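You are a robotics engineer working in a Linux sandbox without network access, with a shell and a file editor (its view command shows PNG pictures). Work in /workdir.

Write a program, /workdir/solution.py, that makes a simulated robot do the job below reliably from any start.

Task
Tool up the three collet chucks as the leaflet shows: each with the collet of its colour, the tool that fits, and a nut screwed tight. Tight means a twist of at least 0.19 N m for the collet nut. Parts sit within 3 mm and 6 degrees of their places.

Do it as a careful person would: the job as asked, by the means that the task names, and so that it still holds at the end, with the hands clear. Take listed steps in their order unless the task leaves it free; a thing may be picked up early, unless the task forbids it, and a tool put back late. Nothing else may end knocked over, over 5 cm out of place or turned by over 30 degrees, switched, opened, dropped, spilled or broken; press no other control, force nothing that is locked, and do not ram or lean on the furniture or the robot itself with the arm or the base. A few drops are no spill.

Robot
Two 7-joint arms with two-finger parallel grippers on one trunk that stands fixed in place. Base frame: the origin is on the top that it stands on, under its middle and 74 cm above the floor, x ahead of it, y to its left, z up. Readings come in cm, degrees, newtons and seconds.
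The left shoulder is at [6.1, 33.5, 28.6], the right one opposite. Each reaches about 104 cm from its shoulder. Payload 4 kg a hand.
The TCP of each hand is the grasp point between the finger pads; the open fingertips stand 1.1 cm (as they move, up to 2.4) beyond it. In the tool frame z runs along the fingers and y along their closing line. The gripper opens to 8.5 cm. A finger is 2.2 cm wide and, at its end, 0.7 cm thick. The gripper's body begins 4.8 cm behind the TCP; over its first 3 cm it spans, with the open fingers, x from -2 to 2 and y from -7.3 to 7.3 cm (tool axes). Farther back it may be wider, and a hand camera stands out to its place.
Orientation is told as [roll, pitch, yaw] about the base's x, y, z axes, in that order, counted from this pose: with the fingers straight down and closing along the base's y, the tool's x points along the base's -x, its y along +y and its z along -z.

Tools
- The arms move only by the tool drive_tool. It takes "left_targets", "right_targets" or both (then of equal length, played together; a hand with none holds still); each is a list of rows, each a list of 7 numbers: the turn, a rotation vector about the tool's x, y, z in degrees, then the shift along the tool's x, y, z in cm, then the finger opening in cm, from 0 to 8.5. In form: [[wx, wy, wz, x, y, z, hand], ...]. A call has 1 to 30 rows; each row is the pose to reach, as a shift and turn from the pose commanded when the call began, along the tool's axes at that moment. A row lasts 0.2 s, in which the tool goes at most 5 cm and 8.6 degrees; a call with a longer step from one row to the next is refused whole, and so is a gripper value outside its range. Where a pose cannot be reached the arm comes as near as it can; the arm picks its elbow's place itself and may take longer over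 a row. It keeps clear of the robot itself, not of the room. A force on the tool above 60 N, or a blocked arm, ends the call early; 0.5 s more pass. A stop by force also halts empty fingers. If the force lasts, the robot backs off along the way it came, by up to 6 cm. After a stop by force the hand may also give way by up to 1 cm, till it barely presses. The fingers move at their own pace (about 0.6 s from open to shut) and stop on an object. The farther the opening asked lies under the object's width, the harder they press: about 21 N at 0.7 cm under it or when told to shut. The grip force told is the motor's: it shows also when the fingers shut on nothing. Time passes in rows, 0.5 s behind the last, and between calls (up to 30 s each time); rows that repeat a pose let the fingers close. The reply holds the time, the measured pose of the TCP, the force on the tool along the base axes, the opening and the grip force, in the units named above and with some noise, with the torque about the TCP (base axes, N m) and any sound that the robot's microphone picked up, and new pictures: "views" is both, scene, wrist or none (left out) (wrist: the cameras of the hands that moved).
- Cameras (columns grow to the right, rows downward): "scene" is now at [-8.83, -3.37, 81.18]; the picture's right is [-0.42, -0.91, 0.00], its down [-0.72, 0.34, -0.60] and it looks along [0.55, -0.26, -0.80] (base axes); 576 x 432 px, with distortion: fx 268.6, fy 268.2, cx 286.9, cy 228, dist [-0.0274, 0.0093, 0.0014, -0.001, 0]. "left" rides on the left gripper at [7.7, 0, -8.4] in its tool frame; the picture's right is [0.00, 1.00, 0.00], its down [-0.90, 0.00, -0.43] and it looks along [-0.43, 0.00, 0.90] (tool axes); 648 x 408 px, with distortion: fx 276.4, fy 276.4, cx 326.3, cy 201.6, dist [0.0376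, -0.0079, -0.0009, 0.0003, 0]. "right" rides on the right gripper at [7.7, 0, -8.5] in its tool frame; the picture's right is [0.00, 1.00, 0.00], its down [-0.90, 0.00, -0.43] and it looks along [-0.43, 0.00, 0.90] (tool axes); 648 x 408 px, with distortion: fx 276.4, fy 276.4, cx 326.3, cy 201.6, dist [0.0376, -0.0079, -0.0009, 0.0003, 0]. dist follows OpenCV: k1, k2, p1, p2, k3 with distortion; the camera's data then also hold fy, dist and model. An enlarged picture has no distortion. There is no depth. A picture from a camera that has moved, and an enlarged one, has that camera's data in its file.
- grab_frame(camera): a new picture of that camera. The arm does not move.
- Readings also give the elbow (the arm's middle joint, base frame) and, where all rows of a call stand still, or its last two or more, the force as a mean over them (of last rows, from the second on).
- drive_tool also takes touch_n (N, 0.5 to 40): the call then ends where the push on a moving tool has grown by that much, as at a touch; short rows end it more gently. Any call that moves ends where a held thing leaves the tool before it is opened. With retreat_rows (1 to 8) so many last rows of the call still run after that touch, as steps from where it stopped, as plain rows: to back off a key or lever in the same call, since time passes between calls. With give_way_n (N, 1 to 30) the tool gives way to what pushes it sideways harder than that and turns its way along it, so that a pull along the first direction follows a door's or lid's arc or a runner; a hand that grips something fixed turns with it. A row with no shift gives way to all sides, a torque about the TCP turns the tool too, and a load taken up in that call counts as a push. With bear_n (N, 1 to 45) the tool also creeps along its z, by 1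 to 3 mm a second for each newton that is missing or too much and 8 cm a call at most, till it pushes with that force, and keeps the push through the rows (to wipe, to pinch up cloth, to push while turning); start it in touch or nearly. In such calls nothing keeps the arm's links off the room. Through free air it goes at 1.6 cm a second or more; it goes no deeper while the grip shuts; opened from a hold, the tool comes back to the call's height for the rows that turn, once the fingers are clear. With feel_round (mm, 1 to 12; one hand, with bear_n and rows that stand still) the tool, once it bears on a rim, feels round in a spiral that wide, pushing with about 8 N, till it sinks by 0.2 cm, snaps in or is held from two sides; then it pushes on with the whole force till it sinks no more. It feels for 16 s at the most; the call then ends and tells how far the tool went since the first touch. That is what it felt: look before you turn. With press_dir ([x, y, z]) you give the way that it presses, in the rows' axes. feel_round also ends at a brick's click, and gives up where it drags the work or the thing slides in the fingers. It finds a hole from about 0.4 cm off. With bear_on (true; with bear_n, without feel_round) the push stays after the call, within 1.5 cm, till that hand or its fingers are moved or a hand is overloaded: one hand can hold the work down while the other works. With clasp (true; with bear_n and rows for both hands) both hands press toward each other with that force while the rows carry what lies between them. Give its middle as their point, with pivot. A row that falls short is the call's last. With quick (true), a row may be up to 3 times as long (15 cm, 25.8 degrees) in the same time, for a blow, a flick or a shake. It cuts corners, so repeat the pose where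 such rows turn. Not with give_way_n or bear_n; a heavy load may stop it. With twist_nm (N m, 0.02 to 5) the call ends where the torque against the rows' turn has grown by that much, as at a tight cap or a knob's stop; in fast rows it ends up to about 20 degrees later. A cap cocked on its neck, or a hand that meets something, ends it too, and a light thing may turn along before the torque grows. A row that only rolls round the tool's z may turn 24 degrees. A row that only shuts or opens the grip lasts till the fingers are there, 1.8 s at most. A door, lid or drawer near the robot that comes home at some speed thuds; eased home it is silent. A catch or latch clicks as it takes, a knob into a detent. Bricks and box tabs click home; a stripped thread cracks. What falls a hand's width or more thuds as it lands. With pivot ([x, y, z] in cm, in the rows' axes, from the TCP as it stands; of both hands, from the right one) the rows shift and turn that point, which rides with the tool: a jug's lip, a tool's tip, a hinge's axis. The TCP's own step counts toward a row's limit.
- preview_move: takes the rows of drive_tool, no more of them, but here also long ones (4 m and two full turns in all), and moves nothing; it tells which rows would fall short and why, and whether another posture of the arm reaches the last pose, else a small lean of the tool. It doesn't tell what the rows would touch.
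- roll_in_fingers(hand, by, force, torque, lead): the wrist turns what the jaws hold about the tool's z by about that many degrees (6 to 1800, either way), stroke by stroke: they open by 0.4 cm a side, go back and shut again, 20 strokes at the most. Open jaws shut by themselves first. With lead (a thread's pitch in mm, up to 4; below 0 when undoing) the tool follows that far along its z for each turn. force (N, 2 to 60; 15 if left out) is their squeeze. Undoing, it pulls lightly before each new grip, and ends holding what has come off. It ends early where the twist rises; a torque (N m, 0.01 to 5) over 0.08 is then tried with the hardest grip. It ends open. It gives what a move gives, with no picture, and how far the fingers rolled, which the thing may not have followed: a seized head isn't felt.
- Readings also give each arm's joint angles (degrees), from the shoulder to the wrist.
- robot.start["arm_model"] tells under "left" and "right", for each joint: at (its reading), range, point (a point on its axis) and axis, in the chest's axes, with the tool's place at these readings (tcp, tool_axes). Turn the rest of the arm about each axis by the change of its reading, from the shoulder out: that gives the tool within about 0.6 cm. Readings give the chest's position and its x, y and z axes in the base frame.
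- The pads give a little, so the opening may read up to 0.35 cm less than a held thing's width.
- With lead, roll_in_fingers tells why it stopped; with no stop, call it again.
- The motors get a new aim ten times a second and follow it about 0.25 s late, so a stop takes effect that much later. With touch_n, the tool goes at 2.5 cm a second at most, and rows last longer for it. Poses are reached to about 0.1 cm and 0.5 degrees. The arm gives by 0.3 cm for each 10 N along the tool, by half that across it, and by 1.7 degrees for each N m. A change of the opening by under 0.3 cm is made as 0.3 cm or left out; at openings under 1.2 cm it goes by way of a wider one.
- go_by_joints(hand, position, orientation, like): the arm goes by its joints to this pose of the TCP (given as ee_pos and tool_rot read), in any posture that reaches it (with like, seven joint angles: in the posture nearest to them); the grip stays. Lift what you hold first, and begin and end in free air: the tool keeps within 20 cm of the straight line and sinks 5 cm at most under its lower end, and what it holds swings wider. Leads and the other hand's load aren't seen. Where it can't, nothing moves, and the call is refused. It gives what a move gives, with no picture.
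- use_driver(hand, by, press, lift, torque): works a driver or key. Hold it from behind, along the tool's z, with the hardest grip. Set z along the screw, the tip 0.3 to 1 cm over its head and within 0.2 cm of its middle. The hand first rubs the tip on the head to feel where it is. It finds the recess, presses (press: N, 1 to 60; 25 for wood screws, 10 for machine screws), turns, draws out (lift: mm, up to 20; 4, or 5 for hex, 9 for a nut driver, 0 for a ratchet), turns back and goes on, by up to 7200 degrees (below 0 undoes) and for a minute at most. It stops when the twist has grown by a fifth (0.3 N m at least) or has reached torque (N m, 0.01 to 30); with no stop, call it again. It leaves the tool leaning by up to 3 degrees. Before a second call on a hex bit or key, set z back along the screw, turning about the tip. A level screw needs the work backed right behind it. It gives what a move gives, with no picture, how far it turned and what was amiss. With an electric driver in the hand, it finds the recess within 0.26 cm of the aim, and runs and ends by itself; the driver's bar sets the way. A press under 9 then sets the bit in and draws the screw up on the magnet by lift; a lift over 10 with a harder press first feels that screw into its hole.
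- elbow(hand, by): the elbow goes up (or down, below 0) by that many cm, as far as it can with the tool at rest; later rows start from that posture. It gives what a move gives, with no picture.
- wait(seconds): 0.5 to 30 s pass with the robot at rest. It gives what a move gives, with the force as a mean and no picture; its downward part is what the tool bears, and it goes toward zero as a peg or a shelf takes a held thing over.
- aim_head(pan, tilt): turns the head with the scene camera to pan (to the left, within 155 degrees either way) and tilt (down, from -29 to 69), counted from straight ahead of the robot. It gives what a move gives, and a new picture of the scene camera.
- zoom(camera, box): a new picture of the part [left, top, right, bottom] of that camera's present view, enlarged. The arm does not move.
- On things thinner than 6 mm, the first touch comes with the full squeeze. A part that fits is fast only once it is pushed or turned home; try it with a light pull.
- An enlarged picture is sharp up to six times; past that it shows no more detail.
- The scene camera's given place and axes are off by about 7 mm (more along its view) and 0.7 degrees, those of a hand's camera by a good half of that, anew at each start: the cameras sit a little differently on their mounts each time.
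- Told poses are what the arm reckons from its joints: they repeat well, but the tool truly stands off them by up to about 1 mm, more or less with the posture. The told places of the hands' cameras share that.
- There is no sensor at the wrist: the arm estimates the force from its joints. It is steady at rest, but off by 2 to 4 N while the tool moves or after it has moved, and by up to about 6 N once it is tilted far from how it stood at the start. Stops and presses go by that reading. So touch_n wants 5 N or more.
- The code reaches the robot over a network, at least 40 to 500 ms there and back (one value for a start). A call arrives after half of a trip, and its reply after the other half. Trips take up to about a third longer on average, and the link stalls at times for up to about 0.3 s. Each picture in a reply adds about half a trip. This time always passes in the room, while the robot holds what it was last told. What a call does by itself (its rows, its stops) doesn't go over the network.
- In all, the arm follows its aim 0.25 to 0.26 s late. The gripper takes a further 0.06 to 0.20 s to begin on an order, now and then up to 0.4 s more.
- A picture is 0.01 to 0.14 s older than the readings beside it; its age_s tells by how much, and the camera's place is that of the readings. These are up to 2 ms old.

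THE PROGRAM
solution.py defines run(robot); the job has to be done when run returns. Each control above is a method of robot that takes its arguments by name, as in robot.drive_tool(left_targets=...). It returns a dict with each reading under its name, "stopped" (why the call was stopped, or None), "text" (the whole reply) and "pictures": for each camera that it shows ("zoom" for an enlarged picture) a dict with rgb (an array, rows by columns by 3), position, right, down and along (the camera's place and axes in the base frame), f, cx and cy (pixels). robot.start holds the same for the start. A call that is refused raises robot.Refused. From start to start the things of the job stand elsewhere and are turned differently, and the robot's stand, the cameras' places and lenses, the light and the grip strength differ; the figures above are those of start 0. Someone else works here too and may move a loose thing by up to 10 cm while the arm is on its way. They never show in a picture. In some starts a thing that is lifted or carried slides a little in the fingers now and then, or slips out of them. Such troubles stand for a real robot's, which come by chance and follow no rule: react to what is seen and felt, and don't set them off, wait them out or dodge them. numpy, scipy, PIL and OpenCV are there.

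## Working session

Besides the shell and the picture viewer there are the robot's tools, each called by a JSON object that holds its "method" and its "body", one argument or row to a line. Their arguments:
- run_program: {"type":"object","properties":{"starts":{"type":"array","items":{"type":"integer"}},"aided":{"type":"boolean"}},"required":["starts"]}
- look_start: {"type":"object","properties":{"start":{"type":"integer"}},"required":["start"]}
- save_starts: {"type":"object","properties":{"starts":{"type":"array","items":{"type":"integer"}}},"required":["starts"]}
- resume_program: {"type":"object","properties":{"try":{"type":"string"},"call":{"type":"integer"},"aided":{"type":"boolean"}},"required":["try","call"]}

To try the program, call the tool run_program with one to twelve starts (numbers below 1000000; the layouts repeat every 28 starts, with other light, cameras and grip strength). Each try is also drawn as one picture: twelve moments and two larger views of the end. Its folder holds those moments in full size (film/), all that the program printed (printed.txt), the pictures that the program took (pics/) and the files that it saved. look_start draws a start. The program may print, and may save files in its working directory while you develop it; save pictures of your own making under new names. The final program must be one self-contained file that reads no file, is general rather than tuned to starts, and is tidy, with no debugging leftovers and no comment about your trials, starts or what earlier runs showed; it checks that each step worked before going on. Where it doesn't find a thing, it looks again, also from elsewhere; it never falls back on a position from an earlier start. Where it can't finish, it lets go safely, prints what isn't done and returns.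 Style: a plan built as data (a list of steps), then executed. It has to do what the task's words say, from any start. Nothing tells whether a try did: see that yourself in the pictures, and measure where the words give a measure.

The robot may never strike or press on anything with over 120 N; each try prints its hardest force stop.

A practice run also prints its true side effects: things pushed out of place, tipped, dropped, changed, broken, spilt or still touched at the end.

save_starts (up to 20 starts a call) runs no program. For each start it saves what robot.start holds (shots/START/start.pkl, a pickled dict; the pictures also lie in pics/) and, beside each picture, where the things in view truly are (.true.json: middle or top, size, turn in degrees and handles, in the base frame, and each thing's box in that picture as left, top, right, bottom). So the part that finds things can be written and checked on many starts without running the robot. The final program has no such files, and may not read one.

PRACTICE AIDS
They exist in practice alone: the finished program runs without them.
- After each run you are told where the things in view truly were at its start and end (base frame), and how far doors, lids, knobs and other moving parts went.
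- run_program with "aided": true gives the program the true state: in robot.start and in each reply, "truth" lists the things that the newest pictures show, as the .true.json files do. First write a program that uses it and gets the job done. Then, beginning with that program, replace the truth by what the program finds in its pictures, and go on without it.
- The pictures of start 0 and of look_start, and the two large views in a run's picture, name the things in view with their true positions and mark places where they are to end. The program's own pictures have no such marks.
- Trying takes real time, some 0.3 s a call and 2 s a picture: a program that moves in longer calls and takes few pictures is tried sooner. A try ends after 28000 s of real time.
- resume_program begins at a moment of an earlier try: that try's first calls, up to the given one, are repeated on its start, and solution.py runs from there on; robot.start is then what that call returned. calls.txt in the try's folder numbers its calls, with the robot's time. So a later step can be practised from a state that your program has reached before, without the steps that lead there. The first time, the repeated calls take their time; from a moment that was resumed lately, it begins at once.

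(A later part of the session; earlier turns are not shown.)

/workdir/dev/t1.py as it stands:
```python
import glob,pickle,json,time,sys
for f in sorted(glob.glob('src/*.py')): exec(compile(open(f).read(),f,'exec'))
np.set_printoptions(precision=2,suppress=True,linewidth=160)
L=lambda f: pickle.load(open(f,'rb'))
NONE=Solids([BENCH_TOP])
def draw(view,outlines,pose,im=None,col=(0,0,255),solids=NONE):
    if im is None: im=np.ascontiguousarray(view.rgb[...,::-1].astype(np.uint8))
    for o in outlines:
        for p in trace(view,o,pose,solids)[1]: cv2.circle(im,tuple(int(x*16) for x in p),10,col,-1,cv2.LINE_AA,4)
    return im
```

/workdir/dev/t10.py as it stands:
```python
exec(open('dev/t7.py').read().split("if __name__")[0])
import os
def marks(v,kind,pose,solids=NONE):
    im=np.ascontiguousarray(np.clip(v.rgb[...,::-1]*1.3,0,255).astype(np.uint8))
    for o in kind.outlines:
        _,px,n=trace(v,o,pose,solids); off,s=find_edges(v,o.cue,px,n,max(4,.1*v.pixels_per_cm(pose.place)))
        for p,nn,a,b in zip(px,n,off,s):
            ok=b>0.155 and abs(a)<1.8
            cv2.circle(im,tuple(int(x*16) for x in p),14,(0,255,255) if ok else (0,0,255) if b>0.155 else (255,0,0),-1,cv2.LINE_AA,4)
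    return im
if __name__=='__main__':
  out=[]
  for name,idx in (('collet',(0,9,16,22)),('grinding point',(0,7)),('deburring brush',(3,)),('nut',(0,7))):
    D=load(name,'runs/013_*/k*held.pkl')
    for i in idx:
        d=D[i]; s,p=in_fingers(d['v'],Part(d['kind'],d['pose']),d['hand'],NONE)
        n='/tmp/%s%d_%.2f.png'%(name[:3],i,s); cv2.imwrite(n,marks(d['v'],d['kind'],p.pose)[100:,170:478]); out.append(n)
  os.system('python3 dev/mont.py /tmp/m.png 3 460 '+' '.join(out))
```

```bash
cd /workdir && cat dev/t0.py | head -40; ls runs/033_start133 | head -80 | tr '\n' ' '; cat runs/032_start133/printed.txt; grep -n "PRINT\|PLAN\|LOOK\|SCAN" runs/033_start133/log.txt | tail -20 | cut -c1-220
```

```text
exec(open('dev/t1.py').read())
import os
def pic(f):
    d=json.load(open(f[:-4]+'.json')); d['rgb']=cv2.imread(f)[...,::-1].copy(); return d
class Fake:
    def __init__(s,st): s.start=st
def truth(s):
    T=[]
    for c in ('scene','left','right'): T+=json.load(open(f'shots/{s%28}/pics/000_{c}.true.json'))['things']
    return list({(t['name'],tuple(t['centre'])):t for t in T}.values())
exec('def marks'+open('dev/t10.py').read().split('def marks')[1].split('if __name__')[0])
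def std_world():
    w=World(); w.bench=upright(58,0); w.bench_size=np.array([140.,130]); w.block=upright(58,-10); w.stand=upright(30,-10); w.leaflet=upright(70,13); w.doubt=.8; return w
def crop(v,im,p,cm=6):
    h=int(cm*v.pixels_per_cm(p)); c=v.project(p).astype(int); return cv2.copyMakeBorder(im,h,h,h,h,cv2.BORDER_CONSTANT)[c[1]:c[1]+2*h,c[0]:c[0]+2*h]
exec('def load'+open('dev/t7.py').read().split('def load')[1].split('if __name__')[0])
KN={k.name:k for k in KINDS}
_Pp=lambda p: p and Pose(*p)
_Qq=lambda q: q and Part(KN[q[0]],Pose(*q[1]))
def restore(job,st):
    w,g=job.world,job.rig
    for n,p in st['poses'].items(): setattr(w,n,_Pp(p))
    w.bench_size,w.doubt=st['size'],st['doubt']; w.chucks=[Chuck(c,p,[_Qq(q) for q in ps]) for c,p,ps in st['chucks']]
    w.loose=[_Qq(q) for q in st['loose']]; job.disproved=[_Qq(q) for q in st['disproved']]; job.last_seen=st['last_seen']
    g.reading=st['read']; g.mast,g.head,g.mount_errors=st['mast'],st['head'],st['errs']; g.wide['scene']=dict(g.wide['scene'],**st['scene'])
    for a,h,p,o in zip(job.arms,st['held'],st['parked'],st['opening']): a.held,a.parked,a.opening=_Qq(h),p,o
    return job
_starts={}
def case(f):
    d=L(f); s=int(f.split('start')[1].split('/')[0])%28
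    if s not in _starts: _starts[s]=L(f'shots/{s}/start.pkl')
    d['job']=restore(Job(Fake(_starts[s])),d['state']); return d
def tru(d,kind,near=None):
    m=[t for t in (d['now'] if any(t['name'].endswith(kind.name) for t in d['now']) else d['truth']) if t['name'].endswith(kind.name)]
    return min(m,key=lambda t:norm(np.array(t['centre'])-near)) if m and near is not None else m[0] if m else None
c030_scan.pkl c032_look_again.pkl c035_grip.pkl c040_measure_held.pkl c042_measure_held.pkl c046_inspect.pkl c048_look_again.pkl c051_grip.pkl c056_measure_held.pkl c058_measure_held.pkl c062_inspect.pkl c064_look_again.pkl c067_grip.pkl c072_inspect.pkl c073_inspect.pkl c074_inspect.pkl c081_scan.pkl c086_look_again.pkl c089_grip.pkl c095_inspect.pkl c096_inspect.pkl c097_inspect.pkl c104_scan.pkl c107_look_again.pkl c110_grip.pkl c116_measure_held.pkl c119_measure_held.pkl c124_inspect.pkl c127_look_again.pkl c130_grip.pkl c135_measure_held.pkl c137_measure_held.pkl c141_inspect.pkl c143_look_again.pkl c146_grip.pkl c151_measure_held.pkl c153_measure_held.pkl c157_inspect.pkl c160_look_again.pkl c163_grip.pkl c167_measure_held.pkl c169_measure_held.pkl c171_measure_held.pkl c173_measure_held.pkl c175_measure_held.pkl c177_measure_held.pkl c182_inspect.pkl calls.txt film film.png log.txt o033_look.jpg o037_grip.jpg o041_held.jpg o043_held.jpg o047_insp.jpg o049_look.jpg o053_grip.jpg o057_held.jpg o059_held.jpg o063_insp.jpg o065_look.jpg o069_grip.jpg o073_insp.jpg o074_insp.jpg o075_insp.jpg o087_look.jpg o091_grip.jpg o096_insp.jpg o097_insp.jpg o098_insp.jpg o108_look.jpg o112_grip.jpg o118_held.jpg o121_held.jpg o125_insp.jpg o128_look.jpg o132_grip.jpg o136_held.jpg o138_held.jpg put the red collet into the red chuck: the red collet slipped out of the fingers
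put the edge finder into the red chuck: the edge finder slipped out of the fingers
put the edge finder into the red chuck: the edge finder is out of reach
put the edge finder into the red chuck: the edge finder is out of reach
put the edge finder into the red chuck: the edge finder is out of reach
put the edge finder into the red chuck: the edge finder is out of reach
put the edge finder into the red chuck: the edge finder is out of reach
put the edge finder into the red chuck: no edge finder was found
put the edge finder into the red chuck: the edge finder is out of reach
put the edge finder into the red chuck: the edge finder is out of reach
put the edge finder into the red chuck: the edge finder is out of reach
put the edge finder into the red chuck: the edge finder is out of reach
put the edge finder into the red chuck: the edge finder is out of reach
Not done: put the edge finder into the red chuck; set a nut on the red chuck; screw the nut of the red chuck tight
63:[33 62s] LOOK True yellow collet [37.93  3.38  1.7 ] sl0.0 ERR [-0.07  0.08  0.  ] tilt 0 sure 0.98
94:[47 88s] PLAN green collet [52.94  1.77  1.7 ] sl0.0 ERR [0.24 0.07 0.  ] tilt 0 left  cost 1.4 tilt 0 cpu 1.0
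97:[49 91s] LOOK True green collet [52.74  1.74  1.7 ] sl0.0 ERR [0.04 0.04 0.  ] tilt 0 sure 0.97
128:[63 119s] PLAN red collet [ 19.51 -24.96   1.7 ] sl0.0 ERR [ 0.01 -0.06  0.  ] tilt 0 left  cost 2.1 tilt 14 cpu 1.1
131:[65 123s] LOOK True red collet [ 19.44 -24.84   1.7 ] sl0.0 ERR [-0.06  0.06  0.  ] tilt 0 sure 0.90
143:[71 138s] PRINT put the red collet into the red chuck: the red collet slipped out of the fingers
151:[83 141s] SCAN scene ['edge finder [24.49 -6.93  3.9 ] sl0.0 ERR [-0.01  0.07  0.  ] tilt 0', 'red collet [ 46.26 -16.39   1.16] sl83.1 ERR [-0.14  0.01  0.06] tilt 83'] missing [] cpu 6.2
153:[83 141s] PLAN red collet [ 46.26 -16.39   1.16] sl83.1 ERR [-0.14  0.01  0.06] tilt 83 right ROUGH 3.4 cost 5.9 tilt 14 cpu 1.8
158:[87 160s] LOOK True red collet [ 46.35 -16.67   1.23] sl82.9 ERR [-0.05 -0.27  0.13] tilt 83 sure 1.04
173:[94 181s] PRINT put the red collet into the red chuck: the red collet slipped out of the fingers
181:[105 184s] SCAN scene ['edge finder [24.49 -6.93  3.9 ] sl0.0 ERR [-0.01  0.07  0.  ] tilt 0', 'red collet [ 47.27 -19.26   1.15] sl83.0 ERR [-0.23  0.04  0.05] tilt 83'] missing [] cpu 6.2
183:[105 184s] PLAN red collet [ 47.27 -19.26   1.15] sl83.0 ERR [-0.23  0.04  0.05] tilt 83 right  cost 3.1 tilt 22 cpu 0.8
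187:[108 198s] LOOK True red collet [ 47.56 -19.51   1.23] sl83.0 ERR [ 0.06 -0.21  0.13] tilt 83 sure 1.04
223:[125 233s] PLAN grinding point [30.   -6.94  3.89] sl0.0 ERR [ 0.    0.06 -0.01] tilt 0 right  cost 1.6 tilt 0 cpu 0.6
227:[128 239s] LOOK True grinding point [30.03 -7.08  3.89] sl0.0 ERR [ 0.03 -0.08 -0.01] tilt 0 sure 1.00
258:[142 267s] PLAN deburring brush [35.54 -6.95  3.88] sl0.0 ERR [ 0.04  0.05 -0.02] tilt 0 right  cost 1.1 tilt 0 cpu 0.3
261:[144 269s] LOOK True deburring brush [35.51 -7.03  3.88] sl0.0 ERR [ 0.01 -0.03 -0.02] tilt 0 sure 0.95
292:[158 298s] PLAN edge finder [24.49 -6.93  3.9 ] sl0.0 ERR [-0.01  0.07  0.  ] tilt 0 right  cost 1.5 tilt 0 cpu 0.4
296:[161 302s] LOOK True edge finder [24.49 -7.07  3.9 ] sl0.0 ERR [-0.01 -0.07  0.  ] tilt 0 sure 0.93
347:[183 340s] PRINT All three chucks are tooled up.
```

```bash
cd /workdir && cat src/30_world* | sed -n 1,215p
```

```text
# ------------------------------------------------------------------------ what is on the bench

@dataclass(eq=False)
class Part:
    kind: Kind
    pose: Pose

    @property
    def points(self):
        return self.pose.to_world(rings(*self.kind.profile, count=12))

    @property
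    def middle(self):
        return self.pose.to_world([0, 0, self.kind.length / 2])

    @property
    def look(self):
        """Its kind as that shows in this attitude."""
        return self.pose.axis[2] < -0.95 and self.kind.upturned or self.kind

    @property
    def mark(self):
        return self.pose.to_world([0, 0, self.look.mark_height])

    @property
    def grip(self):
        return self.pose.to_world([0, 0, self.kind.grip_height])

    @property
    def leans(self):
        return abs(self.pose.axis[2]) < 0.997

    @property
    def lies(self):
        return abs(self.pose.axis[2]) < 0.95


Guess = namedtuple("Guess", "sure part")


@dataclass(eq=False)
class Chuck:
    colour: str
    place: np.ndarray
    parts: list = field(default_factory=list)

    @property
    def top(self):
        return max([RIM_HEIGHT] + [part.points[:, 2].max() for part in self.parts])

    def at(self, z):
        return np.append(self.place[:2], z)


def within(pose, size, places, margin=0.0):
    return np.all(np.abs(pose.to_local(places)[..., :2]) <= size[:2] / 2 + margin, -1)


def fit_fixture(view, pose, corners, solids):
    return fit([view], [Outline(corners, "plain")], pose, [1, 1, 0, 0, 0, 0.05], solids, 1.5)[0]


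class World:
    """The bench and the things on it, as last seen."""

    def __init__(self):
        self.bench = self.bench_size = self.block = self.stand = self.leaflet = None
        self.chucks, self.loose = [], []
        self.doubt = 3.0  # how far what the head camera tells may be off

    def map_fixtures(self, view, robot):
        """Find the bench, the tool stand and the leaflet in a picture of the whole bench; returns the block's pose."""
        xs, ys = np.arange(-30, 130, 1.5), np.arange(-90, 90, 1.5)
        places = grid(xs, ys, [0])
        pixels = view.project(places)
        green = ((view.sample("is bench", pixels) > 0.5) & view.shows(pixels)).reshape(len(xs), -1)
        green = ndimage.binary_opening(green, np.ones((3, 3)))
        labels = ndimage.label(green)[0]
        top = (green & (np.bincount(labels.ravel())[labels] > 150)).ravel()
        if not top.any():
            raise Trouble("the bench is not in view")
        middle, size, angle = cv2.minAreaRect(places[top, :2].astype(np.float32))
        self.bench, self.bench_size = upright(*middle, 0, angle * DEG), np.array(size)
        covered = ndimage.binary_dilation(~green, iterations=2).ravel()
        places = places[within(self.bench, self.bench_size, places, -2) & covered]

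        def matched(name, template, places, facing=None):
            score, pose = match_template(view, template, places, facing)
            if score < 0.55:
                raise Trouble(f"the {name} is not in view")
            return pose

        block = matched("block", BLOCK_TEMPLATE, places)
        free = ~within(block, BLOCK_SIZE, places, 4) & ~robot.hide(view.pose.place, places + UP)
        stand = matched("tool stand", STAND_TEMPLATE, places[free])
        leaflet = matched("leaflet", LEAFLET_TEMPLATE, places, block.place)
        self.stand = fit_fixture(view, stand, box_corners(STAND_SIZE), robot)
        self.leaflet = fit_fixture(view, leaflet, LEAFLET_SHAPE, robot)
        return block

    def place_block(self, block):
        self.block = block
        for chuck, place in zip(self.chucks, block.to_world(CHUCK_ROW)):
            chuck.place = place

    def wall(self):
        """A wall is taken to rise from that edge of the bench to which the leaflet turns its back."""
        sides = [(sign * self.bench.rot[:, i], self.bench_size[i] / 2) for i in (0, 1) for sign in (1, -1)]
        outward, half = max(sides, key=lambda side: side[0] @ self.leaflet.rot[:, 1] - side[1] / 100)
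        return np.array([[*-outward, outward @ self.bench.place + half + 1.5 - self.doubt]])

    def hulls(self, without=(), cautious=False):
        """The hulls of all things but the ones named; cautious ones allow for the head camera's error."""
        leaflet = hull(self.leaflet.to_world(LEAFLET_SHAPE))
        if cautious:  # The leaflet stands no nearer than a part at its foot allows.
            room = [Solids([leaflet]).distances(part.points).min() for part in self.loose]
            leaflet[:, 3] -= max(min([self.doubt] + room), -0.4)
        things = [("bench", BENCH_TOP), ("wall", self.wall()), ("leaflet", leaflet),
                  ("stand", hull(self.stand.to_world(box_corners(STAND_SIZE)))),
                  ("block", hull(self.block.to_world(box_corners(BLOCK_SIZE))))]
        things += [(chuck, hull(chuck.place + rings(*profile, count=12)))
                   for chuck in self.chucks for profile in (FLANGE_PROFILE, NOSE_PROFILE)]
        things += [(part, hull(part.points)) for part in self.loose + sum((c.parts for c in self.chucks), [])]
        return [planes for thing, planes in things if thing not in without]

    def surface(self, places):
        """The height of the top on which a thing at these places would rest."""
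        return np.select([within(self.block, BLOCK_SIZE, places), within(self.stand, STAND_SIZE, places)],
                         [BLOCK_SIZE[2], STAND_SIZE[2]], 0.0)

    def cells(self, step, margin=0.0):
        """Places all over the bench, in rows."""
        x, y = (np.arange(-half, half, step) for half in self.bench_size / 2 + margin)
        places = self.bench.to_world(grid(x, y, [0]))
        places[:, 2] = self.surface(places)
        return places.reshape(len(x), len(y), 3)


BENCH_TOP = np.array([[0.0, 0, 1, 0]])


def patches(view, kind, colour, world, solids):
    """The middles of the patches of a colour that may belong to a part, at the height of its mark when it stands."""
    step = 0.3
    places = world.cells(step, margin=3)
    places[..., 2] = np.maximum(places[..., 2] + 1, kind.mark_height)
    pixels = view.project(places)
    marked = view.shows(pixels) & (view.pixels_per_cm(places) > 5) & (view.sample("is " + colour, pixels) > 0.5)
    marked[marked] = ~solids.hide(view.pose.place, places[marked])
    labels = ndimage.label(marked, np.ones((3, 3)))[0]
    middles = []
    for number, box in enumerate(ndimage.find_objects(labels), 1):
        patch = ndimage.binary_fill_holes(labels[box] == number)
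        if 0.3 < patch.sum() * step ** 2 / kind.radius ** 2 < 25:
            depth = ndimage.distance_transform_edt(np.pad(patch, 1))[1:-1, 1:-1]
            middles.append(np.average(places[box][patch], 0, depth[patch] ** 3))
    return middles


def resting_poses(view, kind, spot, world, fallen):
    """The ways in which a part may stand, and may have fallen, if its mark is seen at that spot."""
    askew = [LEAN_ON_TAB, np.pi - LEAN_ON_TAB] if kind is NUT else [LEAN_IN_HOLE]
    slanted = [*product(YAWS, [kind.lying]), *product(YAWS[::2], askew), (0, np.pi)]
    for yaw, lean in [(0, 0)] + slanted * fallen:
        rot = turn_about(UP, yaw) @ turn_about(LEFT, lean)
        mark = Part(kind, Pose(np.zeros(3), rot)).mark
        for floor in (0, STAND_HOLE_FLOOR, STAND_SIZE[2], BLOCK_SIZE[2]):
            foot_height = floor - np.min(rings(*kind.profile, count=4) @ rot[2])
            pose = Pose(view.at_height(spot, foot_height + mark[2]) - mark, rot)
            middle = Part(kind, pose).middle
            surface = world.surface(middle)
            in_hole = (floor, surface) == (STAND_HOLE_FLOOR, STAND_SIZE[2]) and lean <= LEAN_IN_HOLE and kind is not NUT
            resting = floor == surface and lean != LEAN_IN_HOLE and (fallen or kind.stands)
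            if (in_hole or resting) and within(world.bench, world.bench_size, middle):
                yield pose


def propped_poses(view, kind, spot, world):
    """The ways in which a part may lean on an edge of the stand or the block, if its mark is seen at that spot."""
    radii, along = kind.fine_profile.T
    yaw, lean = grid(YAWS, np.arange(30, 151, 7.5) * DEG).T
    rot = turn_about(UP, yaw) @ turn_about(LEFT, lean)
    underside = np.c_[radii, 0 * along, along - kind.mark_height] @ inverse(rot)
    poses = {}
    for height in np.arange(0.5, BLOCK_SIZE[2] + 2, 0.2):
        mark = view.at_height(spot, height)
        surface = world.surface(mark + underside)
        gap = height + underside[..., 2] - surface
        touching = gap < 0.25
        first, last = np.argmax(touching, 1), len(along) - 1 - np.argmax(touching[:, ::-1], 1)
        steps = np.any(touching & (surface > 0), 1) & np.any(touching & (surface == 0), 1)
        for i in np.flatnonzero(steps & (gap.min(1) > -0.2) & (first < 0.7 * len(along)) & (last > 0.4 * len(along))):
            poses[i] = Pose(mark - kind.mark_height * rot[i, :, 2], rot[i])
    return list(poses.values())


def judged(view, kind, solids, pose, found, visible):
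    """How sure it is that a fitted part is there, by its edges and by its colour, which ends at them."""
    part = Part(kind, pose)
    _, pixels, normals = trace(view, part.look.outlines[0], pose, solids)
    scale = normals * view.pixels_per_cm(part.middle)
    inside, outside = (view.sample("is " + part.look.mark, pixels + depth * scale) for depth in (-0.2, 0.35))
    if part.look is not kind:  # Pale rings are common; that of an upturned collet has its bore and its cone.
        ring, bore, cone = found[:3] / np.maximum(visible[:3], [25, 15, 70])
        return Guess(cone * (np.sum(inside) / max(len(inside), 25) + ring + bore) / 3 * ramp(bore, 0, 0.3), part)
    coloured = min(found[0], 0.2 * len(pixels) + 2 * np.sum(inside - outside)) / max(visible[0], 25)
    lacking = visible[1:].sum() * ramp(found[1:].sum() / max(visible[1:].sum(), 1), 0.75, 0.1)
    return Guess(coloured * (1 - lacking / max(visible.sum(), 1)), part)


def surest(guesses):
    return max(guesses, key=lambda guess: guess.sure, default=Guess(0.0, None))


def apart(guesses):
```

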